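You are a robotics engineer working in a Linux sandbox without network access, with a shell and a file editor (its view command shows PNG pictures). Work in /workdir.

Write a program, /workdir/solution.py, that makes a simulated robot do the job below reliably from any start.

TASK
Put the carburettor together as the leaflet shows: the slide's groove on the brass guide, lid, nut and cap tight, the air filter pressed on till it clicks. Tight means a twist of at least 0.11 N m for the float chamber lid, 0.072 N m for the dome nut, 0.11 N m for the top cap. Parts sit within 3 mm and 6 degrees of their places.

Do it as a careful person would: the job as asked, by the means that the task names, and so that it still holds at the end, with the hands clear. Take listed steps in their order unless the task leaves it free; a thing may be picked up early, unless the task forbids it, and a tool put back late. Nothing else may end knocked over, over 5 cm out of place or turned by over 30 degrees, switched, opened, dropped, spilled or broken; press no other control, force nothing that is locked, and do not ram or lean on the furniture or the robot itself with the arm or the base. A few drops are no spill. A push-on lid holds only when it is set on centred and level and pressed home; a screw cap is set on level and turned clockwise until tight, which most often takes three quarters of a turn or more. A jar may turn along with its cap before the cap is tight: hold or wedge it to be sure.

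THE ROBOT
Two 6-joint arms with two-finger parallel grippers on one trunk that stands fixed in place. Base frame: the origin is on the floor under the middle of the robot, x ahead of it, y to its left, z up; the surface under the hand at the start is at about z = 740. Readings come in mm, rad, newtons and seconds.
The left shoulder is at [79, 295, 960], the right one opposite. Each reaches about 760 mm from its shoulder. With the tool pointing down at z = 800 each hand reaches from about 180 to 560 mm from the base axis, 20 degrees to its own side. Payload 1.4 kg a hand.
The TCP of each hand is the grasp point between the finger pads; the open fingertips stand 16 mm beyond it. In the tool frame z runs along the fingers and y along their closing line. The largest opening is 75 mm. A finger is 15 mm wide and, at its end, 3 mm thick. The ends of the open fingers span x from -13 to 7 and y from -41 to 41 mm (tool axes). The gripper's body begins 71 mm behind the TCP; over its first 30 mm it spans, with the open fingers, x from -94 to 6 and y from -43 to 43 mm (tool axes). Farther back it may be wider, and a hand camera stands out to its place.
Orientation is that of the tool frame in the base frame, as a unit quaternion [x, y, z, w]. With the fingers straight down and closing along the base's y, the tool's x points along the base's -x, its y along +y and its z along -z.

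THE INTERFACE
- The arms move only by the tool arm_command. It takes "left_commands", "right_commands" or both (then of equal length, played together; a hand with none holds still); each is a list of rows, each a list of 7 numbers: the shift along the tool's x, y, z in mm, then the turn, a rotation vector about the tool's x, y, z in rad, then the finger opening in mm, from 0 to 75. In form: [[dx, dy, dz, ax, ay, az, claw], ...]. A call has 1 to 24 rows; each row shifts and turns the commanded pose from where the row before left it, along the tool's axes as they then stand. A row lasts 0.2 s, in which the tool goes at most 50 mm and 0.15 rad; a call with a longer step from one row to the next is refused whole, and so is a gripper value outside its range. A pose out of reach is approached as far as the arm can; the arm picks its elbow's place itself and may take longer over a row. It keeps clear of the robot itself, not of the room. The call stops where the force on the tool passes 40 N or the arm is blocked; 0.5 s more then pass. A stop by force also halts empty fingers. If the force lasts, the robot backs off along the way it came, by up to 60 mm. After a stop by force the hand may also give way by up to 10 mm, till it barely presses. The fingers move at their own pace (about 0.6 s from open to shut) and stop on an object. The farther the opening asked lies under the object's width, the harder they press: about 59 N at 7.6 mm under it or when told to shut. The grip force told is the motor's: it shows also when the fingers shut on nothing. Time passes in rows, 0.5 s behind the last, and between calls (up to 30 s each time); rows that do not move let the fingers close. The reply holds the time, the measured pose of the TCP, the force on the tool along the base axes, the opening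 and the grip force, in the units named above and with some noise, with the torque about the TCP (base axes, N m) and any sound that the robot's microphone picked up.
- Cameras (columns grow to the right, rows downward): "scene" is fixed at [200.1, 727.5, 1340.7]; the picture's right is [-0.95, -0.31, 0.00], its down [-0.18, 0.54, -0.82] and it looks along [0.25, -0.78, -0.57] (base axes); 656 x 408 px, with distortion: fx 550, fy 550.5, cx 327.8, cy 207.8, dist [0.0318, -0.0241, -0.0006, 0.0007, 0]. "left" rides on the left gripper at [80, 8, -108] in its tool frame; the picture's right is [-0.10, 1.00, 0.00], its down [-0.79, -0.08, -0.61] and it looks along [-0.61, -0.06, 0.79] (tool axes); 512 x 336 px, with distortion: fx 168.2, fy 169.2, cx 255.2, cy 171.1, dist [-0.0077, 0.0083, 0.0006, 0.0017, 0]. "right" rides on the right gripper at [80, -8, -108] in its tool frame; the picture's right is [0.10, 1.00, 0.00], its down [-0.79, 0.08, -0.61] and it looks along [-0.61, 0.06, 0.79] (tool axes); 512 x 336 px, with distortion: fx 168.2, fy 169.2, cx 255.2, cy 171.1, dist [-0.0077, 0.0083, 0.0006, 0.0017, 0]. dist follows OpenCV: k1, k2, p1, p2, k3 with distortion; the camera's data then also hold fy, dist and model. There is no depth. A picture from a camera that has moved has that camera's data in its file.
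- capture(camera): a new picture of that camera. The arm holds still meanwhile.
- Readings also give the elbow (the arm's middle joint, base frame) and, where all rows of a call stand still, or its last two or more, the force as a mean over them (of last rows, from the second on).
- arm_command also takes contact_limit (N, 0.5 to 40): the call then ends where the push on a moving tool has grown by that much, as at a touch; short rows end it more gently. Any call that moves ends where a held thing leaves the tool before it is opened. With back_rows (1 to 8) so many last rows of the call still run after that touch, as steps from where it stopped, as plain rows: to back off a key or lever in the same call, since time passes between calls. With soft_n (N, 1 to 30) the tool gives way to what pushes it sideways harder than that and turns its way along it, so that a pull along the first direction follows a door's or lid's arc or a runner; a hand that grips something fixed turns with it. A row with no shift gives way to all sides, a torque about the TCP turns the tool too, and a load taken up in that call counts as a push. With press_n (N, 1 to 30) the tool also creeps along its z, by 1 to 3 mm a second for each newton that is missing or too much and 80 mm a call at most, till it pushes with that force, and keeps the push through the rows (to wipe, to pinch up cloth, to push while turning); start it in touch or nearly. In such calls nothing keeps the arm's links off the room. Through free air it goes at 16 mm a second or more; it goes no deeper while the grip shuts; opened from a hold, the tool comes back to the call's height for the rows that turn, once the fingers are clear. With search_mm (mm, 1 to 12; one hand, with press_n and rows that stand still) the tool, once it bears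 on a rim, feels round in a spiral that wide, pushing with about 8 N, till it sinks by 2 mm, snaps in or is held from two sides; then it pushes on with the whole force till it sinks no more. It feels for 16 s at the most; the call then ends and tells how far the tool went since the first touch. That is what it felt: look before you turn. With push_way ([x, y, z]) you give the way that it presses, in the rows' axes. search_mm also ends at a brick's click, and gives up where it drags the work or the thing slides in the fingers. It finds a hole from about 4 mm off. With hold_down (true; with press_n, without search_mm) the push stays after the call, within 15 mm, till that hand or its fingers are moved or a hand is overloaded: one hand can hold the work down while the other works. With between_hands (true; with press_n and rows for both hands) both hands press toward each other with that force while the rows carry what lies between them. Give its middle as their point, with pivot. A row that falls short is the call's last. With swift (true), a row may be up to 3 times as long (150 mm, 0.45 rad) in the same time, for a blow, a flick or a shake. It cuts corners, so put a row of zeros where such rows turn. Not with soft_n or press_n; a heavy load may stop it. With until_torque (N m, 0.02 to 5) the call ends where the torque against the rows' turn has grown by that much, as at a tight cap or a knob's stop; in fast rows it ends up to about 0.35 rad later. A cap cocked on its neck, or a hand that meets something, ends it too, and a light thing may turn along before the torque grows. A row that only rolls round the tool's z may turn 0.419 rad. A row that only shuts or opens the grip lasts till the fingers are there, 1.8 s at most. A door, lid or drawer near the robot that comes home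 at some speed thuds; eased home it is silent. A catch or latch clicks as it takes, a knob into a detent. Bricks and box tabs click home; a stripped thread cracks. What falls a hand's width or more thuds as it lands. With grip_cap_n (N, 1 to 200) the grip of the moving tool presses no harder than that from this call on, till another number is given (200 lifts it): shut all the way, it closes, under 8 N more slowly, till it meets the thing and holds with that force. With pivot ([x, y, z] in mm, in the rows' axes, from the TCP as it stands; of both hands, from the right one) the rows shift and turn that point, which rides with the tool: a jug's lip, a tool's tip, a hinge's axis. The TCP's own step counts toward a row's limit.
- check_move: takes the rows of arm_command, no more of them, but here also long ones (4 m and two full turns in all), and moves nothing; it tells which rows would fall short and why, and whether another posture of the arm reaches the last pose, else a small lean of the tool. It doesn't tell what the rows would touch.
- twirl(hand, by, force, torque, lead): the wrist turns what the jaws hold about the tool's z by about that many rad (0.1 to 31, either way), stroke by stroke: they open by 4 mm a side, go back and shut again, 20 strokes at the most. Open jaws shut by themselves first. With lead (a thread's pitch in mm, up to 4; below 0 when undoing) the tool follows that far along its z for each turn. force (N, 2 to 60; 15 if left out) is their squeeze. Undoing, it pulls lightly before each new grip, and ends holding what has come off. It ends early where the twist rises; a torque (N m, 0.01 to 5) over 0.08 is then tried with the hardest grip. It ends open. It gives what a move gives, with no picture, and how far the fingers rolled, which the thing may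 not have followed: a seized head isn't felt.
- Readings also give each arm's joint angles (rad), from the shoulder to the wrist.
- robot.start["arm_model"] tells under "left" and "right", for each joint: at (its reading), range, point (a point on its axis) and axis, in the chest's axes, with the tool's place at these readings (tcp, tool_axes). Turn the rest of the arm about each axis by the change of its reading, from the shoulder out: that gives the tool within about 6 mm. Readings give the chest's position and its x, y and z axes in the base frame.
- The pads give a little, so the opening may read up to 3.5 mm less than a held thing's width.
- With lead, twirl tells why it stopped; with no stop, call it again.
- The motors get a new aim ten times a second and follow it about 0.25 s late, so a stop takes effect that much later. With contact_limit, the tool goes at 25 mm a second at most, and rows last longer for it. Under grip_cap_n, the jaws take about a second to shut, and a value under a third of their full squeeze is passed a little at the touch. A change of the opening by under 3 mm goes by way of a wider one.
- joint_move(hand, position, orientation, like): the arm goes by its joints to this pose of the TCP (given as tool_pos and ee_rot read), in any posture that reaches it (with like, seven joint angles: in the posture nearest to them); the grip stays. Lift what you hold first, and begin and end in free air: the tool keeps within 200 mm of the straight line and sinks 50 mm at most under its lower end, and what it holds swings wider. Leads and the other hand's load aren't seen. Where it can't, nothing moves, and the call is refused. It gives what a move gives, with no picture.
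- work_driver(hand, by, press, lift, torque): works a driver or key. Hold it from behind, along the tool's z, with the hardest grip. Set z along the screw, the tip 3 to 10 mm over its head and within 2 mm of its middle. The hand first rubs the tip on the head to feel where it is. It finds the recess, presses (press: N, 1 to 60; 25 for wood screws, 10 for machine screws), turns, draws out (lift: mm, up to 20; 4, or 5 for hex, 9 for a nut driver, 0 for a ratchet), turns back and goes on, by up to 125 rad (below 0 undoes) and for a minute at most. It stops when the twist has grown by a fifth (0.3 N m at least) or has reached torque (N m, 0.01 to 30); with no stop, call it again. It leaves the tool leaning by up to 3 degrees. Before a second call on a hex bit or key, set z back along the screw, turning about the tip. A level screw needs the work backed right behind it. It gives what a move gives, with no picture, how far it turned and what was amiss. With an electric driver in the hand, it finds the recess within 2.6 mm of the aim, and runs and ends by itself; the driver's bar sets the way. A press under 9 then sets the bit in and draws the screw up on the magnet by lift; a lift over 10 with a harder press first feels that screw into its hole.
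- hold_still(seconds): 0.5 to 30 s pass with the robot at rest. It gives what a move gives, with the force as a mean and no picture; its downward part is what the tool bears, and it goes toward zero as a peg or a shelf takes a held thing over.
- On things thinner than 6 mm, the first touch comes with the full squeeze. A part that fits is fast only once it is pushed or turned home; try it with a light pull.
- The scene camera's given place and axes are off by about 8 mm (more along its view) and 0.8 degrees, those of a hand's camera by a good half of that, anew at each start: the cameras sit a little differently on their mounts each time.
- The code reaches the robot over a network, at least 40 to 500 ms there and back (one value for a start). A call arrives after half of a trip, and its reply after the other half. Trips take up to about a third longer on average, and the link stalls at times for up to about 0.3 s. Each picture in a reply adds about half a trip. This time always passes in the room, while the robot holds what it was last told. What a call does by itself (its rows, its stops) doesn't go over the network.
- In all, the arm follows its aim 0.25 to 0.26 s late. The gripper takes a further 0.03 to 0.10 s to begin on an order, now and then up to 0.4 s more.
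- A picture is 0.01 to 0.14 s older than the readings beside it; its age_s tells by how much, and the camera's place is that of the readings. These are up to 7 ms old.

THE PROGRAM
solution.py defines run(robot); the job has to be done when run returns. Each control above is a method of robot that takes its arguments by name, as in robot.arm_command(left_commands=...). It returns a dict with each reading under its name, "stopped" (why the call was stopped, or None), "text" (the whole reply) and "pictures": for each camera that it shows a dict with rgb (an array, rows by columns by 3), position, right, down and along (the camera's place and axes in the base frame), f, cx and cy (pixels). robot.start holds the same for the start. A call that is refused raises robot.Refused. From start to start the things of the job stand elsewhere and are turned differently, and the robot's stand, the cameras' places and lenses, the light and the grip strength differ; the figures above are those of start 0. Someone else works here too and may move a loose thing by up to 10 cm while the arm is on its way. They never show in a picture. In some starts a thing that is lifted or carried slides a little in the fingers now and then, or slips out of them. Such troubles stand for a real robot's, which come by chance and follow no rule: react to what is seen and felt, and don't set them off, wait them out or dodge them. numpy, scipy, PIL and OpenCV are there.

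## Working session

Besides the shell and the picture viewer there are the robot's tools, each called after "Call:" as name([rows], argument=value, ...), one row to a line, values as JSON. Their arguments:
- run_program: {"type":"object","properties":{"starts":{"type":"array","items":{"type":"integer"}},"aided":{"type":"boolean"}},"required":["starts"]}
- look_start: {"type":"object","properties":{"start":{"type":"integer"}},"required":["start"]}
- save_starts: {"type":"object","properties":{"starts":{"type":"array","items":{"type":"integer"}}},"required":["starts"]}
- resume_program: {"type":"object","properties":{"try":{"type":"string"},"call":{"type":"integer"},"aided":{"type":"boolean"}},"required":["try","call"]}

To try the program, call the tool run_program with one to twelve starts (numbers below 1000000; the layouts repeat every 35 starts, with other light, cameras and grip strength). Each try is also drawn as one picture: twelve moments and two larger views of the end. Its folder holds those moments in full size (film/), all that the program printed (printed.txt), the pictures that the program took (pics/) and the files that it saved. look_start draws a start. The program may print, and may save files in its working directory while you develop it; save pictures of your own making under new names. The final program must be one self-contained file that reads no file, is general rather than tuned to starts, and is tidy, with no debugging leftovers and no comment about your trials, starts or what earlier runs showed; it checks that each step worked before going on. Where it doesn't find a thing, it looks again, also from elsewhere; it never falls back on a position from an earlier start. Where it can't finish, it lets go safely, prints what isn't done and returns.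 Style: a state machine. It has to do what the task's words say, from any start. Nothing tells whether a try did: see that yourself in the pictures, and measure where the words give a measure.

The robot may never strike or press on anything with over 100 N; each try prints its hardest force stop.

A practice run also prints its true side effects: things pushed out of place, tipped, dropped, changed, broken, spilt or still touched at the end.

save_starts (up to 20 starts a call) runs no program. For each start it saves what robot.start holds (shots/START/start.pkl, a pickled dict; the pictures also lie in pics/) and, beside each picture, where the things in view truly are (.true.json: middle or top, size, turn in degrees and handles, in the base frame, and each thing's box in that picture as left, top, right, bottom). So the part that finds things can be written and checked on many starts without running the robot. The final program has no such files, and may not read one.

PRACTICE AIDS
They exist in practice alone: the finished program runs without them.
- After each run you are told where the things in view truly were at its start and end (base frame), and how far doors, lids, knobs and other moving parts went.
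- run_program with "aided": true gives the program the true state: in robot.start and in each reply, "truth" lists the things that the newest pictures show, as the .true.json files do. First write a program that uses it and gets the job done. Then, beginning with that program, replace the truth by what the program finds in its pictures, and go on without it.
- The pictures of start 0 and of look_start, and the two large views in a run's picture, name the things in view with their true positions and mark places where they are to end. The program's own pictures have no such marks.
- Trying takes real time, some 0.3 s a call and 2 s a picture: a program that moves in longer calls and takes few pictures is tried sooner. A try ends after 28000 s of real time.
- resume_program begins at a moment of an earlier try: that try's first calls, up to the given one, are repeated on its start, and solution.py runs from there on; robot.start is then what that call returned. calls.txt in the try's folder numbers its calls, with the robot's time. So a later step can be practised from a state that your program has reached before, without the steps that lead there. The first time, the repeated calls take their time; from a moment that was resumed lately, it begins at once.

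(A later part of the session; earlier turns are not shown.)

```bash
cd /workdir; cat dev/src/70_job.py
```

```text
# ---------------------------------------------------------------- the job

# The left hand's poses for looking over the bench (x, y, z, yaw and lean in degrees); the right one mirrors them.
SURVEY = np.array([(300, 80, 880, -10, 0), (400, 120, 870, -55, 10), (480, 110, 880, 10, 25),
                   (380, 60, 870, 45, -5), (520, 20, 880, -25, 35), (340, 20, 850, -85, 15)], float)

# The misses that may remain, along and about the base axes (mm and degrees).
FOR_GRIPPING, FOR_STANDING = (1, 1, 1.5, 1.5, 1.5, 4), (4, 4, 2, 1.5, 1.5, 4)
FOR_INSERTING, FOR_PUSHING = (0.45, 0.45, 2, 1.2, 1.2, 2.5), (0.8, 0.8, 0.6, 1.5, 1.5, 1.5)

SHOULDER = 1                        # the joint that alone takes a part into its mouth
MOUTH_OFFSETS = np.vstack([np.zeros((2, 3)), circle(1, 0, 3), np.zeros((2, 3))])    # the aim at each entry
OVER_MOUTH = 9.0                    # a part is lined up so far over its mouth, where no thread can catch it
ASIDE = 2.7                         # a part that is farther off its axis has missed its mouth
BODY_WEIGHT = 2.3                   # N
RUN_PRESS, LOOSE_PRESS = 12, 30     # N down on a screwed part, so that the mat holds the body
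TIGHT_GRIP = 55                     # N
LAST_STROKE, OVERRUN = 60 * DEG, 30 * DEG           # the last stroke starts and ends so far from the seat
SPOUT_PAUSE = 120 * DEG             # so far from its seat the nut still leaves the union free
ALONG = 8 * DEG                     # the body must follow the last stroke so far
SPOUT_LEAD = 1 * DEG                # by which the nut's last stroke takes the union along
PAD_GIVE = 0.8 * DEG                # by which the union lags the hand that turns it
PUSHES = (4, 7, 10, 12.5)           # N on the filter
PUSH_HEIGHTS = (-1.3, 2, -4.5, 5)   # the aim at each try: the camera looks down and is least sure of the height
MOST_TRIES, MOST_TROUBLES = 24, 12


class State(Enum):
    SURVEY = auto()         # look over the bench and find the parts
    CHOOSE = auto()         # decide what comes next
    LOOK_IN = auto()        # see whether a lost part has got onto the body
    INSPECT = auto()        # look round the slide for its groove
    FETCH = auto()          # pick a part up
    SET_DOWN = auto()       # stand it on the mat
    CARRY = auto()          # bring it over the body
    AIM = auto()            # line it up with its mouth
    INSERT = auto()         # lower it into its place
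    REACH = auto()          # put a hand round a part that is not tight yet
    REGRIP = auto()         # go back for another stroke
    SCREW = auto()          # turn by one stroke
    STRAIGHTEN = auto()     # set the union's spout right
    LOOSEN = auto()         # turn back a part that is cocked or has locked the union askew
    BRACE = auto()          # bring the filter near and hold the body
    PUSH_ON = auto()        # press the filter home
    RELEASE = auto()        # let go of filter and body
    CHECK = auto()          # see that the part sits right
    RECOVER = auto()        # get the hands clear after trouble
    FINISH = auto()         # leave the bench
    END = auto()


@dataclass
class Thread:
    """How far the screwing of one part has got."""
    turned: float = 0.0         # rad down its thread
    snug: bool = False          # whether it has begun to take the body along
    undo_to: float = None       # how far it has to be turned back
    nudges: int = 0             # how often the union under it has been turned
    spout_right: bool = False


class Job:
    """The state machine: each state is the method of its name and returns the next state."""

    def __init__(self, robot):
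        self.bench = Bench(robot)
        self.done = []              # the parts that sit right
        self.surveys = self.tries = self.troubles = 0
        self.doubts = 0             # troubles since the last look over the bench or the last part
        self.errand = None
        self.arm = self.bench.arms[0]       # the arm at work
        self.origin = None          # where the load was picked up
        self.entries = 0            # how often it has been aimed at its mouth
        self.stroke = None
        self.thread = Thread()
        self.undone = 0             # how often the part has been turned back
        self.flaws = []             # what could not be set right
        self.searched = False       # whether the bench has been looked over since the part was put on
        self.viewpoints = []        # from which the slide has been seen where it stands

    def run(self):
        state = State.SURVEY
        state = self.__dict__.pop('resume', state) #dev
        while state is not State.END:
            entered(self, state) #dev
            try:
                self.count(state)
                state = getattr(self, state.name.lower())()
            except Exception as trouble:
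                if not isinstance(trouble, Trouble): traceback.print_exc(file=_D.out) #dev
                print(f"{state.name}: {trouble}")
                note('TROUBLE', state.name, trouble) #dev
                self.troubles, self.doubts = self.troubles + 1, self.doubts + 1
                if state is State.FINISH:
                    break
                state = State.RECOVER if self.troubles < MOST_TROUBLES + 3 else State.FINISH
        left = self.flaws + [f"the {part.name} is not fitted" for part in STEPS if part not in self.done]
        print("Not done: " + "; ".join(left) if left else "The carburettor is put together.")

    def count(self, state):
        """Keeps the machine from going round in circles."""
        self.tries += state in (State.CHOOSE, State.SET_DOWN, State.CARRY, State.BRACE)
        if self.tries > MOST_TRIES:
            self.tries = 0
            raise Trouble(f"the {self.step.name} makes no headway")

    @property
    def step(self):
        return STEPS[len(self.done)]

    @property
    def body(self):
        return self.bench.places[BODY]

    # -- finding and choosing

    def survey(self):
        bench, first = self.bench, self.bench.mat is None
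        blanket = Relief(np.maximum(bench.ground, TABLE + bench.assembly.height), [])
        poses = SURVEY + np.sin(self.surveys * np.array([2.4, 1.3, 0, 4.1, 0])) * [30, 40, 0, 25, 0]
        self.surveys, self.doubts = self.surveys + 1, 0
        views = []
        for arm in bench.arms:
            bench.park(bench.other(arm), blanket)
            bench.rise(arm, relief=blanket)
            side = np.sign(arm.base[1])
            for x, y, z, yaw, lean in poses:
                pose = Pose([x, side * y, z + bench.assembly.height - BODY.shape.height],
                            tool_axes(side * yaw * DEG, lean * DEG))
                if np.isfinite(arm.effort(pose)):
                    bench.travel(arm, pose, 75, blanket)
                    views.append(bench.capture(arm) if first else bench.look(arm))
            if first:
                arm.seen_mount = fit_mount([view for view in views if view.arm is arm], arm.seen_mount)
        bench.park(bench.arms[-1], blanket)
        if first:
            views = calibrate(views, bench.arms, bench.map)
            adjust_bundle(views, bench.arms, bench.map)
            bench.mat, bench.ground = map_ground(views)
            for view in views: keep(bench, view) #dev
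        bench.search_all(views, self.step)
        self.searched = True
        note('  ', len(views), 'views', [(part.name, versus(part, place)) for part, place in bench.places.items()]) #dev
        return State.CHOOSE

    def choose(self):
        bench = self.bench
        if self.done == STEPS or self.troubles >= MOST_TROUBLES or self.undone > 3:
            return State.FINISH
        part = self.step.twin if self.step.twin in bench.places else self.step
        missing = [thing for thing in (BODY, part) if thing not in bench.places and thing not in bench.fitted]
        if self.doubts > (0 if missing else 1):
            return State.SURVEY
        if BODY in missing:
            raise Trouble("the body is not found")
        if missing:
            return State.LOOK_IN
        if self.spout_due and not self.undoing:
            return State.STRAIGHTEN
        if part in bench.fitted and not part.thread:
            return State.CHECK
        if part is SLIDE and self.next_viewpoint():
            return State.INSPECT
        planner = Planner(bench, part)
        if part in bench.fitted and planner.workable():
            self.stroke = planner.stroke()
            return State.REACH
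        self.errand = planner.next_errand()
        note('   errand', self.errand.part.name, self.errand.grasp.arm.side, 'lean %.0f' % (180 - np.arccos(self.errand.grasp.pose.R[2, 2]) / DEG), self.errand.spot and (self.errand.spot.p[:2], round(self.errand.spot.yaw / DEG))) #dev
        return State.FETCH

    def look_in(self):
        bench, part = self.bench, self.step
        pose = part.at_height(part.mouth - part.depth) if part.thread else part.seat
        if all(bench.sight_fitted(view, part, pose)[1] < CLEAR + 0.1 for view in self.views_of(part)):
            raise Trouble(f"the {part.name} is not found")
        bench.put_on(part, pose)
        self.thread = Thread()
        return State.CHOOSE

    def next_viewpoint(self):
        """Where to look from for the slide's groove; None once that is clear or all sides have been seen."""
        if SLIDE in self.bench.places and not self.bench.groove_clear:
            return Planner(self.bench, SLIDE).viewpoint(self.viewpoints)
        return None

    def inspect(self):
        station = self.next_viewpoint()
        self.viewpoints.append(station)
        self.bench.sight(self.go_to(station.arm, station.pose, 75), SLIDE)
        return State.INSPECT if self.next_viewpoint() else State.CHOOSE

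    def swing_to(self, arm, pose, claw=None):
        """Swings an arm to a pose, with the other one out of its way."""
        self.arm = arm
        self.bench.park(self.bench.other(arm))
        self.bench.travel(arm, pose, claw)

    def go_to(self, arm, pose, claw=None):
        self.swing_to(arm, pose, claw)
        return self.bench.look(arm)

    def views_of(self, part):
        """Pictures of a part on the body, one after the other, each from another side."""
        bench, seat = self.bench, self.body(part.seat.p)
        if length((self.arm.pose.p - seat)[:2]) > 120:
            over = [*seat[:2], TABLE + bench.assembly.height + 35]
            stations = [(arm, Pose(over, tool_axes(heading(seat - arm.base)))) for arm in bench.arms]
            self.swing_to(*min(stations, key=lambda station: station[0].effort(station[1])))
        bench.rise(self.arm)
        start = self.arm.pose
        for swing in (0, 40, -40, 80, -80):
            pose = start.turned_about(seat, UP * swing * DEG).raised(25)
            if swing == 0 or np.isfinite(self.arm.effort(pose)):
                view = self.go_to(self.arm, pose) if swing else bench.look(self.arm)
                bench.sight(view, BODY)
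                yield view

    # -- picking up and setting down

    def take_hold(self, arm, pose, part, force, width=None):
        arm.trim(pose, FOR_GRIPPING, PAD, tries=4)
        miss = arm.miss(pose, PAD) #dev
        arm.relax()
        arm.grip(0, grip_cap_n=force)
        note('   grip miss', miss, 'opening', arm.opening) #dev
        if not arm.holds(width or part.width):
            raise Trouble(f"the fingers shut to {arm.opening:.0f} mm on the {part.name}")

    def has_slid(self, view):
        """Whether the load has slid in the fingers, so that it has to be picked up anew."""
        slid = self.bench.sight_load(view)
        if slid:
            print(f"the {self.bench.load.part.name} has slid in the fingers")
        return slid

    def fetch(self):
        bench, part, station = self.bench, self.errand.part, self.errand.grasp
        arm, width = station.arm, bench.handle(part)[0]
        grasp = bench.places[part].inverse() @ station.pose
        view = self.go_to(arm, station.pose.raised(station.hover), min(width + SPARE, 75))
        if bench.sight(view, part) or bench.watch(view, part):
            return State.CHOOSE
        arm.glide((bench.places[part] @ grasp).raised(4))
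        if bench.sight(bench.look(arm), part):
            bench.rise(arm)
            return State.CHOOSE
        self.take_hold(arm, bench.places[part] @ grasp, part, part.force, width)
        tool, self.origin = bench.look(arm).tool, bench.places.pop(part)
        bench.load = Load(part, arm, hold_of(part, tool, self.origin))
        arm.burden, self.viewpoints = BODY_WEIGHT * (part is BODY), []
        bench.groove *= part is not SLIDE.twin
        arm.glide(arm.pose.raised(12), 4)
        bench.rise(arm, 25)
        if part.righted and not self.errand.spot:
            bench.load = Load(part.twin, arm, bench.load.hold @ part.righted, unsure=True)
        if bench.load.unsure or self.has_slid(bench.look(arm)) or self.errand.spot:
            return State.SET_DOWN
        return State.BRACE if part is FILTER else State.CARRY

    def set_down(self):
        bench, load = self.bench, self.bench.load
        arm, planner = load.arm, Planner(bench, load.part)
        wishes = [(self.errand.spot or self.origin, False)]
        wishes += [(spot, True) for spot in [self.origin, *planner.free_spots()]]
        station = next(filter(None, (planner.delivery(load, *wish) for wish in wishes)), None)
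        if not station:
            raise Trouble(f"there is no spot for the {load.part.name}")
        spot, view = station.pose(load.hold.p), self.go_to(arm, station.pose.raised(station.hover))
        if bench.watch(view, None):
            return State.SET_DOWN
        if not load.unsure:
            bench.sight_load(view)
        goal, doubt = station.pose.shifted(spot - station.pose(load.hold.p)), 7 * load.unsure
        arm.glide(goal.raised(6 + doubt))
        arm.trim(goal.raised(5 + doubt), FOR_STANDING, load.hold.p, tries=3)
        arm.lower(load.pose.p[2] - TABLE + 2 + doubt / 2)
        note('   stood', load.pose.p) #dev
        bench.places[load.part] = standing(*load.pose.p[:2], load.pose.yaw)
        bench.leeway += 0.4 * (load.part is BODY)
        self.let_go(min(bench.handle(load.part)[0] + SPARE, 75))
        bench.rise(arm, 25)
        bench.sight(bench.look(arm), load.part)
        return State.CHOOSE

    def let_go(self, opening):
        arm, self.bench.load = self.bench.load.arm, None
        arm.burden = 0.0
        arm.relax()
        arm.grip(opening)

    # -- fitting from above

    def carry(self):
        bench, load = self.bench, self.bench.load
        station = Planner(bench, load.part).delivery(load)
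        if not station:
            return State.SET_DOWN
        view = self.go_to(load.arm, station.pose.raised(station.hover))
        if self.has_slid(view):
            return State.SET_DOWN
        self.entries = 0
        return State.CARRY if bench.sight(view, BODY) else State.AIM

    def at_mouth(self):
        """The pose of the tool that puts the load's foot into its mouth."""
< truncated lines 309-370 >
...bench.put_on(part, part.at_height(part.mouth - part.depth))
            bench.load = None
            return State.SCREW
        self.let_go(part.width + STROKE_SPARE)
        bench.put_on(part, part.seat)
        return State.CHECK

    def feel_for_guide(self):
        """Twists the slide to and fro in the bore till its groove takes the guide."""
        arm = self.bench.load.arm
        for twist in (10, -20, 30, -40):
            arm.relax()
            arm.follow(arm.arc(self.bench.load.pose.p, twist * DEG), free=False)
            arm.lower(SLIDE.depth - self.depth)
            note('   twist', twist, 'depth %.1f' % self.depth) #dev
            if self.depth > SLIDE.depth - 3:
                return
        if self.entries > 2:
            self.bench.groove[:] = 0
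            raise Trouble("the slide's groove does not take the guide")

    # -- screwing

    @property
    def nearly_tight(self):
        return self.thread.snug or self.thread.turned > self.step.thread - LAST_STROKE - 15 * DEG

    @property
    def undoing(self):
        return self.thread.undo_to is not None

    @property
    def spout_due(self):
        """Whether the union must be set straight now, before the nut locks it."""
        near = self.thread.snug or self.thread.turned > NUT.thread - SPOUT_PAUSE - 15 * DEG
        return self.step is NUT and NUT in self.bench.fitted and near and not self.thread.spout_right

    def free_union(self):
        """Has the nut turned back by a stroke."""
        self.thread = Thread(NUT.thread, undo_to=NUT.thread - 20 * DEG)

    def stroke_start(self):
        ahead = Pose(R=about_z(-self.stroke.span * self.undoing))
        return self.body @ self.bench.fitted[self.step] @ ahead @ self.stroke.grasp

    def reach(self):
        arm, part = self.stroke.arm, self.step
        view = self.go_to(arm, self.stroke_start().raised(self.stroke.hover), part.width + STROKE_SPARE)
        if self.bench.sight(view, BODY):
            return State.CHOOSE
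        arm.glide(self.stroke_start().raised(4))
        self.bench.sight(self.bench.look(arm), BODY)
        return State.REGRIP

    def regrip(self):
        arm, part, start = self.stroke.arm, self.step, self.stroke_start()
        if np.isinf(arm.effort(start)):
            self.bench.rise(arm)
            return State.CHOOSE
        usual = -1 if self.undoing else 1
        back = wrap(start.yaw - arm.pose.yaw - usual) + usual
        if abs(back) > ALONG:
            shares = np.linspace(1, 0, int(abs(back) / 0.11) + 2)[1:]
            swing = turned_by(start, -back * shares, self.body(part.seat.p)).raised(3 * np.sin(np.pi * shares) ** 0.5)
            arm.follow([arm.solve(pose) for pose in swing[arm.room(arm.postures(swing)) > 0.01]])
        self.take_hold(arm, start, part, TIGHT_GRIP if self.nearly_tight else part.force)
        return State.LOOSEN if self.undoing else State.SCREW

    def twist(self, angle, press):
        """Turns the gripped part while pressing on it and lets go; returns how far the body has followed."""
        bench, arm, part = self.bench, self.stroke.arm, self.step
        centre, before, force = self.body(part.seat.p), arm.pose.yaw, -UP * press
        inward = np.clip(CHAMBER / 2 - part.seat.p[0], -15, 15) * (press > RUN_PRESS)
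        bearing = self.body(part.seat.p + [inward, 0, 0])
        path = [arm.q] * 3 + arm.arc(centre, angle)
        arm.push(path, [force / 3, force * 2 / 3] + [force] * (len(path) - 2), bearing)
        angle = wrap(arm.pose.yaw - before)
        lag = (arm.aim - arm.q - arm.strain(arm.q, force, bearing)) * 1000; op = arm.opening; zz = arm.pose.p[2] - 756; tz = arm.reading('ft_torque')[2] #dev
        arm.relax()
        arm.grip(part.width + STROKE_SPARE)
        view = bench.look(arm)
        along = bench.sight_turned(view, centre, angle)
        self.thread.turned -= angle - along
        left = max(1 - self.thread.turned / part.thread, 0)
        bench.put_on(part, part.seat.raised(left * (part.mouth - part.depth - part.seat.p[2])))
        note('   stroke %.0f along %.0f turned %.0f proud %.1f share %.2f op %.1f tip %.1f lag %.0f' % (angle / DEG, along / DEG, self.thread.turned / DEG, *bench.sight_fitted(view, part, bench.fitted[part]), op, zz, lag[5]), tz, truly(part)) #dev
        return abs(along)

    def screw(self):
        part, thread, last = self.step, self.thread, self.nearly_tight
        left = part.thread - thread.turned
        pause = SPOUT_PAUSE if part is NUT and not thread.spout_right else LAST_STROKE
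        angle = np.clip(left, 0, LAST_STROKE + 15 * DEG) + OVERRUN if last else left - pause
        angle = min(max(angle, OVERRUN), self.stroke.span)
        thread.snug = self.twist(-angle, part.press if last else RUN_PRESS) > ALONG
        if thread.snug and last:
            return State.CHECK
        if thread.turned > part.thread + 4 * np.pi:
            thread.turned, thread.undo_to = part.thread, -LAST_STROKE
            raise Trouble(f"the {part.name} does not get tight")
        if thread.snug or self.spout_due or thread.turned < part.thread - left + angle / 2:
            self.bench.rise(self.stroke.arm)
            return State.CHOOSE
        return State.REGRIP

    def loosen(self):
        part, thread, before = self.step, self.thread, self.thread.turned
        self.twist(min(self.stroke.span, LAST_STROKE + OVERRUN), LOOSE_PRESS)
        if thread.undo_to < thread.turned < before - ALONG:
            return State.REGRIP
        self.bench.rise(self.stroke.arm)
        self.thread, self.undone = Thread(thread.turned), self.undone + 1
        if thread.turned < 0:
            self.fit_anew(part.at_height(part.mouth - part.depth))
        return State.CHOOSE

    def spout_error(self):
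        """By how much the union is turned off its seat, as most of the views have it."""
        angles = []
        for view in self.views_of(UNION):
            angle = self.bench.sight_spout(view)
            note('   spout', angle and '%.1f' % (angle / DEG), truly(UNION), truly(BODY)) #dev
            angles += [] if angle is None else [angle]
            agreeing = max(([b for b in angles if abs(b - a) < 4 * DEG] for a in angles), key=len, default=[])
            if len(agreeing) == 3:
                break
        if not agreeing or 2 * len(agreeing) <= len(angles):
            raise Trouble("the union's spout is not clearly in sight")
        self.bench.put_on(UNION, UNION.seat @ Pose(R=about_z(np.mean(agreeing))))
        return np.mean(agreeing)

    def straighten(self):
        bench, thread = self.bench, self.thread
        station = Planner(bench, UNION).regrasp()
        if not station:
            self.errand = Planner(bench, BODY).body_errand(UNION)
            if not self.errand:
                raise Trouble("no hand reaches the union")
            return State.FETCH
        arm, known = station.arm, bench.fitted[UNION].yaw
        self.swing_to(arm, station.pose.raised(station.hover), UNION.width + STROKE_SPARE)
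        grasp = (self.body @ bench.fitted[UNION]).inverse() @ station.pose
        angle = self.spout_error() - SPOUT_LEAD
        thread.spout_right = abs(angle) < (3.5 if thread.snug else 1.6 + 0.5 * thread.nudges) * DEG
        if thread.spout_right or abs(wrap(angle - known)) > 25 * DEG:
            return State.CHOOSE
        thread.nudges += 1
        if thread.nudges > (1 if thread.snug else 4):
            self.free_union()
            return State.CHOOSE
        grasp = UNION.seat @ Pose(R=about_z(known)) @ grasp
        bench.travel(arm, self.body @ grasp.raised(station.hover))
        arm.glide(self.body @ grasp.raised(5))
        bench.sight(bench.look(arm), BODY)
        self.take_hold(arm, self.body @ grasp, UNION, UNION.force)
        centre, angle = self.body(UNION.seat.p), -np.clip(angle, -40 * DEG, 40 * DEG)
        arm.follow(arm.arc(centre, angle + np.sign(angle) * PAD_GIVE), free=False)
        arm.relax()
        arm.grip(UNION.width + STROKE_SPARE)
        bench.rise(arm)
        along = bench.sight_turned(bench.look(arm), centre, angle)
        note('   nudged %.1f along %.1f' % (angle / DEG, along / DEG)) #dev
        bench.put_on(UNION, bench.fitted[UNION] @ Pose(R=about_z(angle - along)))
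        if along / angle > 0.5 and abs(along) > 3 * DEG:
            self.free_union()
        return State.CHOOSE

    # -- the filter

    def push_pose(self, gap, height=0.0):
        return (self.body @ FILTER.seat @ self.bench.load.hold.inverse().raised(gap)).raised(height)

    def brace(self):
        bench, pusher = self.bench, self.bench.load.arm
        holder, bench.link.clicked = bench.other(pusher), False
        view = self.go_to(pusher, self.push_pose(PUSH_GAP, 40))
        if self.has_slid(view):
            return State.SET_DOWN
        if bench.sight(view, BODY):
            return State.BRACE if np.isfinite(Planner(bench, FILTER).push_cost(pusher, self.body)) else State.SET_DOWN
        bench.travel(holder, self.body @ BRACE @ Pose([0, 0, -BRACE_RUN]), BRACE_OPENING)
        pusher.glide(self.push_pose(PUSH_GAP, 2))
        for back in (20, 3):
            if bench.sight(bench.look(holder), BODY):
                raise Trouble("the body has been moved")
            holder.glide(self.body @ BRACE @ Pose([0, 0, -back]))
        self.take_hold(holder, self.body @ BRACE, BODY, BODY.force)
        return State.PUSH_ON

    def push_on(self):
        bench, load = self.bench, self.bench.load
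        pusher, holder = load.arm, bench.other(load.arm)
        for height in PUSH_HEIGHTS:
            bench.sight(bench.look(pusher), BODY)
            pusher.glide(self.push_pose(12, height), 4)
            for _ in range(3):
                bench.sight(bench.look(pusher), BODY)
                note('   aim', (self.body @ FILTER.seat).inverse()(load.pose.p), versus(FILTER, load.pose)) #dev
                if pusher.trim(self.push_pose(12, height), FOR_PUSHING, load.hold.p, tries=0):
                    break
                pusher.trim(self.push_pose(12, height), FOR_PUSHING, load.hold.p, tries=5)
            pusher.edge(self.push_pose(0, height), load.hold.p, [joint for joint in range(6) if joint != SHOULDER])
            note('   touch', (self.body @ FILTER.seat).inverse()(load.pose.p)) #dev
            self.press_home(pusher, holder)
            if bench.link.clicked:
                return State.RELEASE
            pusher.glide(self.push_pose(PUSH_GAP, height), 4, free=False)
        raise Trouble("the filter does not click")

    def release(self):
        bench, pusher = self.bench, self.bench.load.arm
        holder, self.searched = bench.other(pusher), False
        bench.put_on(FILTER, FILTER.seat)
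        self.let_go(66)
        pusher.glide(pusher.pose @ Pose([0, 0, -50]))
        holder.grip(BRACE_OPENING)
        holder.glide(holder.pose @ Pose([0, 0, -BRACE_RUN]))
        self.arm = pusher
        return State.CHECK

    def press_home(self, pusher, holder):
        """Presses filter and body together, harder and harder till they click."""
        link, inward, point = self.bench.link, self.body.R[:, 1], self.body(FILTER.seat.p)
        postures = {pusher: (pusher.q, inward), holder: (holder.q, -inward)}
        for most in PUSHES:
            forces = np.linspace(most - 3, most, 5)
            stopped = play_together({arm: [q + arm.lead(q, 0) + arm.strain(q, way * force, point) for force in forces]
                                     for arm, (q, way) in postures.items()})
            note('   press', most, (self.body @ FILTER.seat).inverse()(self.bench.load.pose.p), pusher.reading('ft_force'), stopped) #dev
            if stopped or link.clicked:
                break
        play_together({arm: list(np.linspace(arm.aim, arm.q + arm.lead(arm.q, 0), 6)[1:]) for arm in postures})

    # -- checking, recovering and ending

    def fit_anew(self, pose):
        """Counts the part, which is at a pose on the body, among those that are still to be fetched."""
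        self.bench.take_off(self.step)
        self.bench.places[self.step] = self.body @ pose

    def check(self):
        bench, part = self.bench, self.step
        pose = part.at_height(part.mouth - part.depth) if part in HIDDEN else bench.fitted[part]
        for view in self.views_of(part):
            proud, share = bench.sight_fitted(view, part, pose)
            note('   CHECKED', part.name, 'proud %.1f share %.2f' % (proud, share), truly(part), truly(BODY)) #dev
            if share > SEEN or part in HIDDEN:
                break
        else:
            if not self.searched:
                return State.SURVEY
            print(f"the {part.name} is hard to see, but it is nowhere else on the bench")
        if part is FILTER and not bench.link.clicked:
            bench.take_off(FILTER)
            raise Trouble("the filter has come off again")
        askew = abs(self.spout_error()) if part is NUT else 0
        stuck = proud > max(4, pose.p[2] - part.seat.p[2] - 3) and share > CLEAR + 0.1 * (part in HIDDEN)
        if part.thread and self.thread.turned < part.thread - np.pi and proud > 2:
            self.thread.undo_to = -LAST_STROKE
        elif askew > 4.5 * DEG and self.undone < 2:
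            self.free_union()
        elif part.depth and not part.thread and stuck:
            self.fit_anew(Pose(part.seat.p + proud * UP, pose.R))
        else:
            self.flaws += [f"the union's spout is {askew / DEG:.0f} degrees off"] * int(askew > 6 * DEG)
            self.done.append(part)
            self.tries = self.doubts = self.undone = bench.leeway = 0
        return State.CHOOSE

    def recover(self):
        bench, load = self.bench, self.bench.load
        if load and load.part is FILTER and bench.link.clicked:
            return State.RELEASE
        if load and not load.arm.holds(bench.handle(load.part)[0]):
            print(f"the {load.part.name} has slipped out")
            load.arm.burden, bench.load = 0.0, None
            load = None
        for arm in bench.arms:
            arm.unbend()
        if load:
            load.arm.glide(load.arm.pose.shifted(20 * load.pose.R[:, 2]), 4, free=False)
        for arm in bench.arms:
            if not load or arm is not load.arm:
                arm.relax()
                arm.grip(min(arm.opening + STROKE_SPARE, 75) if arm.claw == 0 else arm.claw)
            bench.rise(arm)
        if load:
            self.errand.spot, load.unsure = None, True
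            return State.SET_DOWN
        return State.CHOOSE

    def finish(self):
        bench = self.bench
        if bench.load:
            bench.load.arm.lower(bench.load.pose.p[2] - TABLE)
            self.let_go(75)
        for arm in bench.arms:
            if arm.claw == 0:
                arm.grip(min(arm.opening + STROKE_SPARE, 75))
            bench.rise(arm)
        for arm in bench.arms:
            bench.park(arm)
        return State.END


def run(robot):
    Job(robot).run()
```

```bash
cd /workdir; sed -n 305,375p dev/src/70_job.py
```

```text
        return State.CARRY if bench.sight(view, BODY) else State.AIM

    def at_mouth(self):
        """The pose of the tool that puts the load's foot into its mouth."""
        load = self.bench.load
        facing = np.eye(3) if load.part.keyed else about_z(load.pose.yaw - self.body.yaw)
        offset = MOUTH_OFFSETS[self.entries - 1]
        return self.body @ Pose(load.part.at_height(load.part.mouth).p + offset, facing) @ load.hold.inverse()

    def over_mouth(self):
        """The pose from which the shoulder alone takes the load into its mouth."""
        q = self.arm.solve(self.at_mouth())
        q[SHOULDER] += OVER_MOUTH / self.arm.jacobian(q)[1][2, SHOULDER]
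        return self.arm.pose_at(q)

    @property
    def depth(self):
        """How far the load's foot is past its mouth."""
        return TABLE + self.bench.load.part.mouth - self.bench.load.pose.p[2]

    @property
    def aside(self):
        """How far the load's foot is off the axis of its seat."""
        return length((self.bench.load.pose.p - self.body(self.bench.load.part.seat.p))[:2])

    def aim(self):
        bench, arm, foot = self.bench, self.arm, self.bench.load.hold.p
        if self.entries == len(MOUTH_OFFSETS):
            raise Trouble(f"the {self.step.name} does not go in")
        self.entries += 1
        arm.glide(self.over_mouth().raised(1.5))
        for look in range(6):
            view, before = bench.look(arm), self.body
            slid = look == 0 and self.has_slid(view)
            moved = bench.sight(view, BODY)
            if self.step.thread and length(self.body.p - before.p) > 3 and self.aside < ASIDE:
                return State.INSERT         # the thread has caught already and drags the body along
            if moved or slid:
                bench.rise(arm)
                return State.SET_DOWN if slid else State.CARRY
            note('   aim', self.body.inverse()(bench.load.pose.p) - self.step.at_height(self.step.mouth).p) #dev
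            if arm.trim(self.over_mouth(), np.multiply(FOR_INSERTING, 1 + 0.3 * look), foot, SHOULDER, tries=0):
                return State.INSERT
            arm.trim(self.over_mouth(), FOR_INSERTING, foot, SHOULDER, tries=5)
        return State.AIM

    def insert(self):
        bench, arm, part, beyond = self.bench, self.arm, self.step, 1.0
        while self.depth < 0.3 and beyond < 10:
            arm.edge(self.at_mouth().raised(-beyond), bench.load.hold.p, [SHOULDER])
            note('   edged', beyond, self.body.inverse()(bench.load.pose.p) - part.at_height(part.mouth).p) #dev
            beyond += max(2, -self.depth)
        note('   entered', self.body.inverse()(bench.load.pose.p) - part.at_height(part.mouth).p) #dev
        if self.depth > -2 and self.aside < ASIDE:
            arm.lower(part.depth - self.depth + 2 * bool(part.thread))
            if part is SLIDE and self.depth < part.depth - 3 and (self.depth > 1.5 or self.entries > 1):
                self.feel_for_guide()
            bench.look(arm)
        note('   inserted', self.body.inverse()(bench.load.pose.p) - part.at_height(part.mouth).p, versus(part, bench.load.pose)) #dev
        if self.depth < part.depth - 3 or part.thread and self.aside > ASIDE:
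            arm.glide(arm.pose.raised(max(self.depth + 6, 3)), 3, free=False)
            return State.AIM
        self.searched = False
        if part.thread:
            self.stroke, self.thread = Planner(bench, part).stroke(arm), Thread()
            bench.put_on(part, part.at_height(part.mouth - part.depth))
            bench.load = None
            return State.SCREW
        self.let_go(part.width + STROKE_SPARE)
        bench.put_on(part, part.seat)
        return State.CHECK
```

```bash
cd /workdir; grep -n "" runs/042_start119/log.txt | cut -c1-190 | sed -n 1,400p | awk 'NR>=20' | grep -n -i "nut\|TROUBLE\|stroke\|aim\|depth" | head -90
```

```text
22:41:  82   222 AIM float
25:44:  84   225    aim [-0.7  1.7  8.6]
27:46:  94   240    aim [1.  2.6 8.9]
29:48: 102   251    aim [2.2 3.6 9.8]
31:50: 105   255    aim [ 0.6  4.  10.5]
49:68: 133   309 AIM lid
52:71: 135   312    aim [ 0.1  2.2 10.6]
54:73: 143   324    aim [0.5 2.1 7.3]
56:75: 148   331    aim [0.  3.2 8.2]
65:84: 159   349    stroke -44 along -0 turned 44 proud 3.6 share 0.65 op 40.5 tip 49.4 lag -27 0.13 TRUE(lid 494,154 z48 y173 t0)
70:89: 167   363    stroke -44 along 1 turned 89 proud 3.5 share 0.64 op 40.5 tip 50.1 lag -32 0.12 TRUE(lid 493,154 z48 y130 t0)
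75:94: 180   385    stroke -45 along -0 turned 133 proud 3.4 share 0.68 op 40.5 tip 51.2 lag -23 0.15 TRUE(lid 493,154 z48 y85 t0)
80:99: 187   397    stroke -44 along -0 turned 177 proud 3.2 share 0.63 op 40.1 tip 52.1 lag -29 0.12 TRUE(lid 494,154 z48 y40 t0)
85:104: 194   409    stroke -44 along -2 turned 220 proud 3.2 share 0.64 op 40.5 tip 52.1 lag -26 0.13 TRUE(lid 496,153 z47 y-5 t0)
90:109: 201   421    stroke -45 along -0 turned 264 proud 3.0 share 0.67 op 40.1 tip 52.1 lag -21 0.13 TRUE(lid 496,153 z47 y-50 t0)
95:114: 208   433    stroke -44 along -0 turned 308 proud 3.0 share 0.64 op 40.1 tip 52.5 lag -25 0.15 TRUE(lid 496,153 z47 y-95 t0)
100:119: 215   446    stroke -44 along -1 turned 351 proud 2.9 share 0.67 op 40.1 tip 51.8 lag -27 0.14 TRUE(lid 497,153 z47 y-140 t0)
105:124: 222   458    stroke -44 along 0 turned 395 proud 2.8 share 0.66 op 40.5 tip 50.8 lag -32 0.11 TRUE(lid 497,153 z47 y176 t0)
110:129: 229   470    stroke -44 along -0 turned 439 proud 2.6 share 0.69 op 40.5 tip 50.4 lag -28 0.1 TRUE(lid 497,153 z47 y132 t0)
115:134: 238   485    stroke -44 along -1 turned 483 proud 2.3 share 0.63 op 40.5 tip 52.1 lag -24 0.12 TRUE(lid 498,153 z47 y87 t0)
120:139: 247   500    stroke -44 along -0 turned 527 proud 2.3 share 0.61 op 40.5 tip 51.5 lag -31 0.12 TRUE(lid 498,153 z47 y42 t0)
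125:144: 254   512    stroke -44 along -1 turned 570 proud 2.1 share 0.66 op 40.5 tip 51.0 lag -31 0.14 TRUE(lid 499,152 z47 y-3 t0)
130:149: 263   527    stroke -44 along 1 turned 615 proud 2.1 share 0.66 op 40.5 tip 50.0 lag -25 0.12 TRUE(lid 498,152 z46 y-47 t0)
135:154: 274   546    stroke -44 along -0 turned 659 proud 1.9 share 0.69 op 40.5 tip 50.6 lag -28 0.14 TRUE(lid 498,152 z46 y-91 t0)
140:159: 287   568    stroke -44 along -1 turned 703 proud 1.9 share 0.67 op 40.5 tip 51.8 lag -28 0.15 TRUE(lid 498,152 z46 y-136 t0)
145:164: 294   580    stroke -44 along -0 turned 747 proud 1.5 share 0.66 op 40.5 tip 49.9 lag -30 0.17 TRUE(lid 499,152 z46 y179 t0)
150:169: 302   594    stroke -44 along 1 turned 792 proud 1.7 share 0.65 op 40.5 tip 48.4 lag -28 0.16 TRUE(lid 498,152 z46 y135 t0)
155:174: 310   607    stroke -44 along -1 turned 835 proud 1.5 share 0.67 op 40.5 tip 50.9 lag -28 0.16 TRUE(lid 499,152 z46 y91 t0)
160:179: 317   619    stroke -44 along -1 turned 878 proud 1.4 share 0.72 op 40.5 tip 50.9 lag -29 0.12 TRUE(lid 500,152 z46 y45 t0)
165:184: 329   639    stroke -44 along -1 turned 922 proud 1.2 share 0.64 op 40.5 tip 51.3 lag -26 0.16 TRUE(lid 500,151 z46 y1 t0)
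170:189: 338   655    stroke -44 along -0 turned 965 proud 1.3 share 0.65 op 40.5 tip 51.4 lag -34 0.14 TRUE(lid 500,151 z45 y-44 t0)
175:194: 347   670    stroke -44 along -1 turned 1009 proud 0.9 share 0.68 op 40.5 tip 50.0 lag -30 0.09 TRUE(lid 501,151 z45 y-88 t0)
180:199: 355   684 TROUBLE SCREW the arm stopped: stopped in row 9 (left hand): the arm was blocked; the commanded pose is now the measured one
190:209: 373   711 TROUBLE SCREW the arm stopped: stopped in row 9 (left hand): the arm was blocked; the commanded pose is now the measured one
198:217: 412   823    search nut [514.8 -57.1] 0.45 0.25
199:218: 412   823    search toppled nut [515.3 -55.5] 0.30 0.16
213:232: 412   823    12 views [('body', 'vs(-2.1 2.1 0.0 y0)'), ('filter', 'vs(-2.3 -1.5 0.0)'), ('union', 'vs(-2.0 0.5 0.4 y-0)'), ('cap', 'vs(-1.7 1.3 0.5)'), ('nut', 'vs(-2.2 -0.1 0.1)'), ('
233:252: 456   924    stroke -88 along -33 turned 1064 proud 1.0 share 0.70 op 40.5 tip 47.0 lag -52 0.38 TRUE(lid 377,12 z45 y94 t0)
258:277: 504  1029 AIM union
261:280: 506  1031    aim [ 1.7 -2.3  7.7]
263:282: 517  1048    aim [ 0.6 -2.3 10.1]
265:284: 522  1055    aim [-1.2 -3.2 10.5]
267:286: 525  1059    aim [-0.  -3.6 11.2]
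277:296: 537  1078 CHOOSE nut
278:297: 537  1078    errand nut right lean 0 None
279:298: 537  1078 FETCH nut
280:299: 541  1093    sight nut [1.5 2.6 0. ] 0.14 vs(-0.7 2.4 0.1)
281:300: 541  1093    search nut [517.4 -57.3] 0.21 0.15
282:301: 541  1093    search toppled nut [516.9 -58.1] 0.35 0.22
283:302: 541  1093    search nut None 0.00 0.00
284:303: 541  1093    search toppled nut None 0.00 0.00
285:304: 541  1093 CHOOSE nut
286:305: 541  1093    errand toppled nut right lean 20 None
287:306: 541  1093 FETCH nut
288:307: 545  1109    sight toppled nut [ -1.9   1.8 -14.6] 0.31 vs(-2 1 tilt 0 yaw -4 mine -110)
289:308: 545  1109    search nut [513.6 -58.1] 0.65 0.37
290:309: 545  1109 CHOOSE nut
291:310: 545  1109    errand nut right lean 0 None
292:311: 545  1109 FETCH nut
293:312: 549  1126    sight nut [-2.1  2.9  0. ] 0.46 vs(-5.5 1.9 0.1)
294:313: 551  1129    sight nut [-0.4  1.3  0. ] 0.44 vs(-5.9 3.1 0.1)
296:315: 558  1139    load nut [ 0. -0.  0.] 0.03 vs(-7.5 5.7 -0.7 TILT3) 
297:316: 558  1139 CARRY nut
298:317: 560  1145    load nut [0. 0. 0.] 0.07 vs(-4.1 7.7 0.1 TILT3) 
300:319: 560  1145 AIM nut
301:320: 562  1147    load nut [ 0.  0. -0.] 0.11 vs(-4.1 7.7 -0.1 TILT3) 
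303:322: 562  1147    aim [ 0.2 -3.7  9.7]
305:324: 566  1153    aim [ 1.3 -2.7  9.8]
307:326: 569  1156    aim [-0.  -3.  10.1]
308:327: 569  1156 INSERT nut
312:331: 575  1167 SCREW nut
314:333: 579  1176    stroke -119 along -0 turned 119 proud 1.4 share 0.20 op 12.9 tip 73.7 lag 27 0.13 TRUE(nut 275,-24 z-4 y163 t90)
315:334: 579  1176 REGRIP nut
317:336: 582  1185 TROUBLE REGRIP the fingers shut to 0 mm on the nut
318:337: 582  1185 RECOVER nut
319:338: 587  1192 CHOOSE nut
320:339: 587  1192 REACH nut
323:342: 594  1215 REGRIP nut
325:344: 603  1230 TROUBLE REGRIP the fingers shut to 0 mm on the nut
326:345: 603  1230 RECOVER nut
327:346: 608  1236 CHOOSE nut
328:347: 608  1236 SURVEY nut
342:361: 644  1340    search nut None 0.00 0.00
343:362: 644  1340    search toppled nut None 0.00 0.00
344:363: 644  1340    search nut [269.7 -23.8] 0.36 0.19
345:364: 644  1340    search toppled nut [270.8 -23.5] 0.62 0.33
347:366: 644  1340 CHOOSE nut
348:367: 644  1340    errand toppled nut right lean 20 (array([ 360., -100.]), 0)
349:368: 644  1340 FETCH nut
350:369: 647  1362    sight toppled nut [0.1 0.5 5.7] 0.61 vs(-4 1 tilt 90 yaw 163 mine 76)
```

```bash
cd /workdir; sed -n 1,30p runs/042_start119/log.txt | cut -c1-260; sed -n 192,234p runs/042_start119/log.txt | cut -c1-220;  sed -n 294,336p runs/042_start119/log.txt | cut -c1-200; cat dev/t59.py
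```

```text
   0     0 SURVEY float
  34   102    search body [478.6 107.9] 0.51 0.33
  34   102    search filter [ 600.8 -135.9] 0.68 0.61
  34   102    search union [559.2  40. ] 0.75 0.48
  34   102    search lid [474.9  -0.6] 0.74 0.37
  34   102    search cap [564.4 141.4] 0.64 0.37
  34   102    search float [ 465.6 -120.9] 0.66 0.49
  34   102    search nut [514.8 -57.6] 0.52 0.26
  34   102    search slide [558.2 -41. ] 0.58 0.36
  34   102    groove 158 conf 0.73
  34   102    groove 0 conf 1.36
  34   102    groove 0 conf 1.80
  34   102    groove 0 conf 2.29
  34   102    groove 0 conf 2.73
  34   102    groove 0 conf 3.15
  34   102    groove 0 conf 3.56
  34   102    groove 0 conf 3.75
  34   102    search spring [418.7  -0.7] 0.53 0.31
  34   102    12 views [('body', 'vs(-2.5 1.8 0.0 y0)'), ('filter', 'vs(-2.2 -1.9 0.0)'), ('union', 'vs(-2.0 0.4 0.4 y-1)'), ('lid', 'vs(-3.1 -0.6 0.0)'), ('cap', 'vs(-1.6 1.4 0.5)'), ('float', 'vs(-3.4 -0.9 0.0)'), ('nut', 'vs(-2.2 -0.6 0.1)'), ('slide', 'vs(
  34   102 CHOOSE float
  34   102    errand float right lean 0 (array([360.,   0.]), 0)
  34   102 FETCH float
  37   136    sight float [ 0.1 -0.   0. ] 0.69 vs(-3.3 -0.9 0.0)
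  39   139    sight float [-0.  0.  0.] 0.61 vs(-3.3 -0.9 0.0)
  47   153    grip miss [1.5 0.4 4.4] opening 26.9
  51   158    load float [-0.1  0.5 -0. ] 0.75 vs(-2.9 -0.8 -0.6) 
  51   158 SET_DOWN float
  53   163    load float [-0.   0.1 -0. ] 0.73 vs(-3.4 -0.3 0.6) 
  58   173    stood [362.9   1.3 740. ]
  62   178    sight float [ 0.9 -0.7  0. ] 0.68 vs(-3.2 -0.3 0.0)
 343   664 SCREW lid
 347   670    sight body [-0.1  0.  -0.6] 0.52 vs(-2.3 1.5 0.0 y0)
 347   670    stroke -44 along -1 turned 1009 proud 0.9 share 0.68 op 40.5 tip 50.0 lag -30 0.09 TRUE(lid 501,151 z45 y-88 t0)
 347   670 REGRIP lid
 352   679    grip miss [ 0.1 -0.8 -0.7] opening 40.5
 352   679 SCREW lid
 353   682    [arm_command] {'stopped': 'stopped in row 9 (left hand): the arm was blocked; the commanded pose is now the measured one', 'stopped in row 9 (left hand)': 'the arm was blocked; the commanded pose is now the
 355   684 TROUBLE SCREW the arm stopped: stopped in row 9 (left hand): the arm was blocked; the commanded pose is now the measured one
 355   684 RECOVER lid
 360   690 CHOOSE lid
 360   690 REACH lid
 362   693    sight body [-0.9 -0.   2. ] 0.61 vs(-2.8 0.9 0.0 y0)
 364   697    sight body [ 0.1  0.2 -0.1] 0.57 vs(-2.7 1.1 0.0 y-0)
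 364   697 REGRIP lid
 370   707    grip miss [ 0.1 -0.5 -0.7] opening 40.1
 370   707 SCREW lid
 371   709    [arm_command] {'stopped': 'stopped in row 9 (left hand): the arm was blocked; the commanded pose is now the measured one', 'stopped in row 9 (left hand)': 'the arm was blocked; the commanded pose is now the
 373   711 TROUBLE SCREW the arm stopped: stopped in row 9 (left hand): the arm was blocked; the commanded pose is now the measured one
 373   711 RECOVER lid
 378   718 CHOOSE lid
 378   718 SURVEY lid
 412   823    search body [479.3 110.1] 0.50 0.30
 412   823    search filter [ 600.7 -135.5] 0.68 0.63
 412   823    search union [559.2  40. ] 0.77 0.52
 412   823    search cap [564.3 141.3] 0.61 0.35
 412   823    search nut [514.8 -57.1] 0.45 0.25
 412   823    search toppled nut [515.3 -55.5] 0.30 0.16
 412   823    search slide [558.1 -40.5] 0.56 0.36
 412   823    groove 158 conf 0.21
 412   823    groove 4 conf 0.66
 412   823    groove 2 conf 1.13
 412   823    groove 0 conf 1.40
 412   823    groove 0 conf 1.90
 412   823    groove 0 conf 2.29
 412   823    groove 0 conf 2.61
 412   823    search spring [419.1  -0.6] 0.53 0.28
 412   823    search lid [497.6 135. ] 0.21 0.03
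 412   823    search toppled lid [490. 142.] 0.22 0.12
 412   823    search lid [729.7 188.6] 0.15 0.03
 412   823    search toppled lid [738.7 211. ] 0.27 0.17
 412   823    12 views [('body', 'vs(-2.1 2.1 0.0 y0)'), ('filter', 'vs(-2.3 -1.5 0.0)'), ('union', 'vs(-2.0 0.5 0.4 y-0)'), ('cap', 'vs(-1.7 1.3 0.5)'), ('nut', 'vs(-2.2 -0.1 0.1)'), ('slide', 'vs(-1.9 -0.5 -0.5 y2)'), 
 412   823 CHOOSE lid
 412   823    errand body left lean 0 (array([330.,  30.]), 165)
 537  1078    sight body [-0.  -0.1 -0.2] 0.54 vs(-3.1 0.1 0.0 y-1)
 537  1078    CHECKED union proud 1.0 share 0.51 TRUE(uni 381,6 z61 y129 t0) TRUE(bod 357,28 z0 y132 t0)
 537  1078 CHOOSE nut
 537  1078    errand nut right lean 0 None
 537  1078 FETCH nut
 541  1093    sight nut [1.5 2.6 0. ] 0.14 vs(-0.7 2.4 0.1)
 541  1093    search nut [517.4 -57.3] 0.21 0.15
 541  1093    search toppled nut [516.9 -58.1] 0.35 0.22
 541  1093    search nut None 0.00 0.00
 541  1093    search toppled nut None 0.00 0.00
 541  1093 CHOOSE nut
 541  1093    errand toppled nut right lean 20 None
 541  1093 FETCH nut
 545  1109    sight toppled nut [ -1.9   1.8 -14.6] 0.31 vs(-2 1 tilt 0 yaw -4 mine -110)
 545  1109    search nut [513.6 -58.1] 0.65 0.37
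 545  1109 CHOOSE nut
 545  1109    errand nut right lean 0 None
 545  1109 FETCH nut
 549  1126    sight nut [-2.1  2.9  0. ] 0.46 vs(-5.5 1.9 0.1)
 551  1129    sight nut [-0.4  1.3  0. ] 0.44 vs(-5.9 3.1 0.1)
 554  1134    grip miss [ 0.5 -0.1  0.9] opening 12.9
 558  1139    load nut [ 0. -0.  0.] 0.03 vs(-7.5 5.7 -0.7 TILT3) 
 558  1139 CARRY nut
 560  1145    load nut [0. 0. 0.] 0.07 vs(-4.1 7.7 0.1 TILT3) 
 560  1145    sight body [-0.2 -0.4  0. ] 0.50 vs(-3.3 -0.3 0.0 y-1)
 560  1145 AIM nut
 562  1147    load nut [ 0.  0. -0.] 0.11 vs(-4.1 7.7 -0.1 TILT3) 
 562  1147    sight body [ 0.3 -0.2 -0.1] 0.48 vs(-3.1 -0.5 0.0 y-1)
 562  1147    aim [ 0.2 -3.7  9.7]
 566  1153    sight body [ 0.1  0.2 -0.2] 0.45 vs(-3.0 -0.4 0.0 y-1)
 566  1153    aim [ 1.3 -2.7  9.8]
 569  1156    sight body [-0.2 -0.   0. ] 0.50 vs(-3.2 -0.4 0.0 y-1)
 569  1156    aim [-0.  -3.  10.1]
 569  1156 INSERT nut
 570  1160    edged 1.0 [-0.   0.6 -0.7]
 570  1160    entered [-0.   0.6 -0.7]
 575  1167    inserted [-1.1  0.3 -0.6] vs(-4.3 7.2 -0.5 TILT3)
 575  1167 SCREW nut
 579  1176    sight body [ 0.5  0.1 -0.4] 0.46 vs(-2.7 -0.4 0.0 y-1)
 579  1176    stroke -119 along -0 turned 119 proud 1.4 share 0.20 op 12.9 tip 73.7 lag 27 0.13 TRUE(nut 275,-24 z-4 y163 t90)
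 579  1176 REGRIP nut
 582  1185    grip miss [ 0.1 -0.  -0.1] opening 0.0
 582  1185 TROUBLE REGRIP the fingers shut to 0 mm on the nut
from off import *
run=sys.argv[1]; part=PART[sys.argv[2]]; R=records(run); ims=[]
for n in map(int,sys.argv[3:]):
    i=min(range(len(R)),key=lambda i:abs(R[i]['n']-n)); r=R[i]; v=view_of(run,r); B=bench_of(r,v); P=B.places[part]
    im,pr=upright(v,P.p+UP*8,50,5); draw(im,pr(P(seen_edges(v,B.shape(part),P)[0]))); ims.append(im); print(r['n'],v.tool.p,P.p,r['truth'].get(part.name,{}).get('centre'),v.opening)
ims+=[ims[0]*0]*(-len(ims)%3)
cv2.imwrite('/workdir/view/a.png',np.vstack([np.hstack(ims[i:i+3]) for i in range(0,len(ims),3)])[...,::-1])
```

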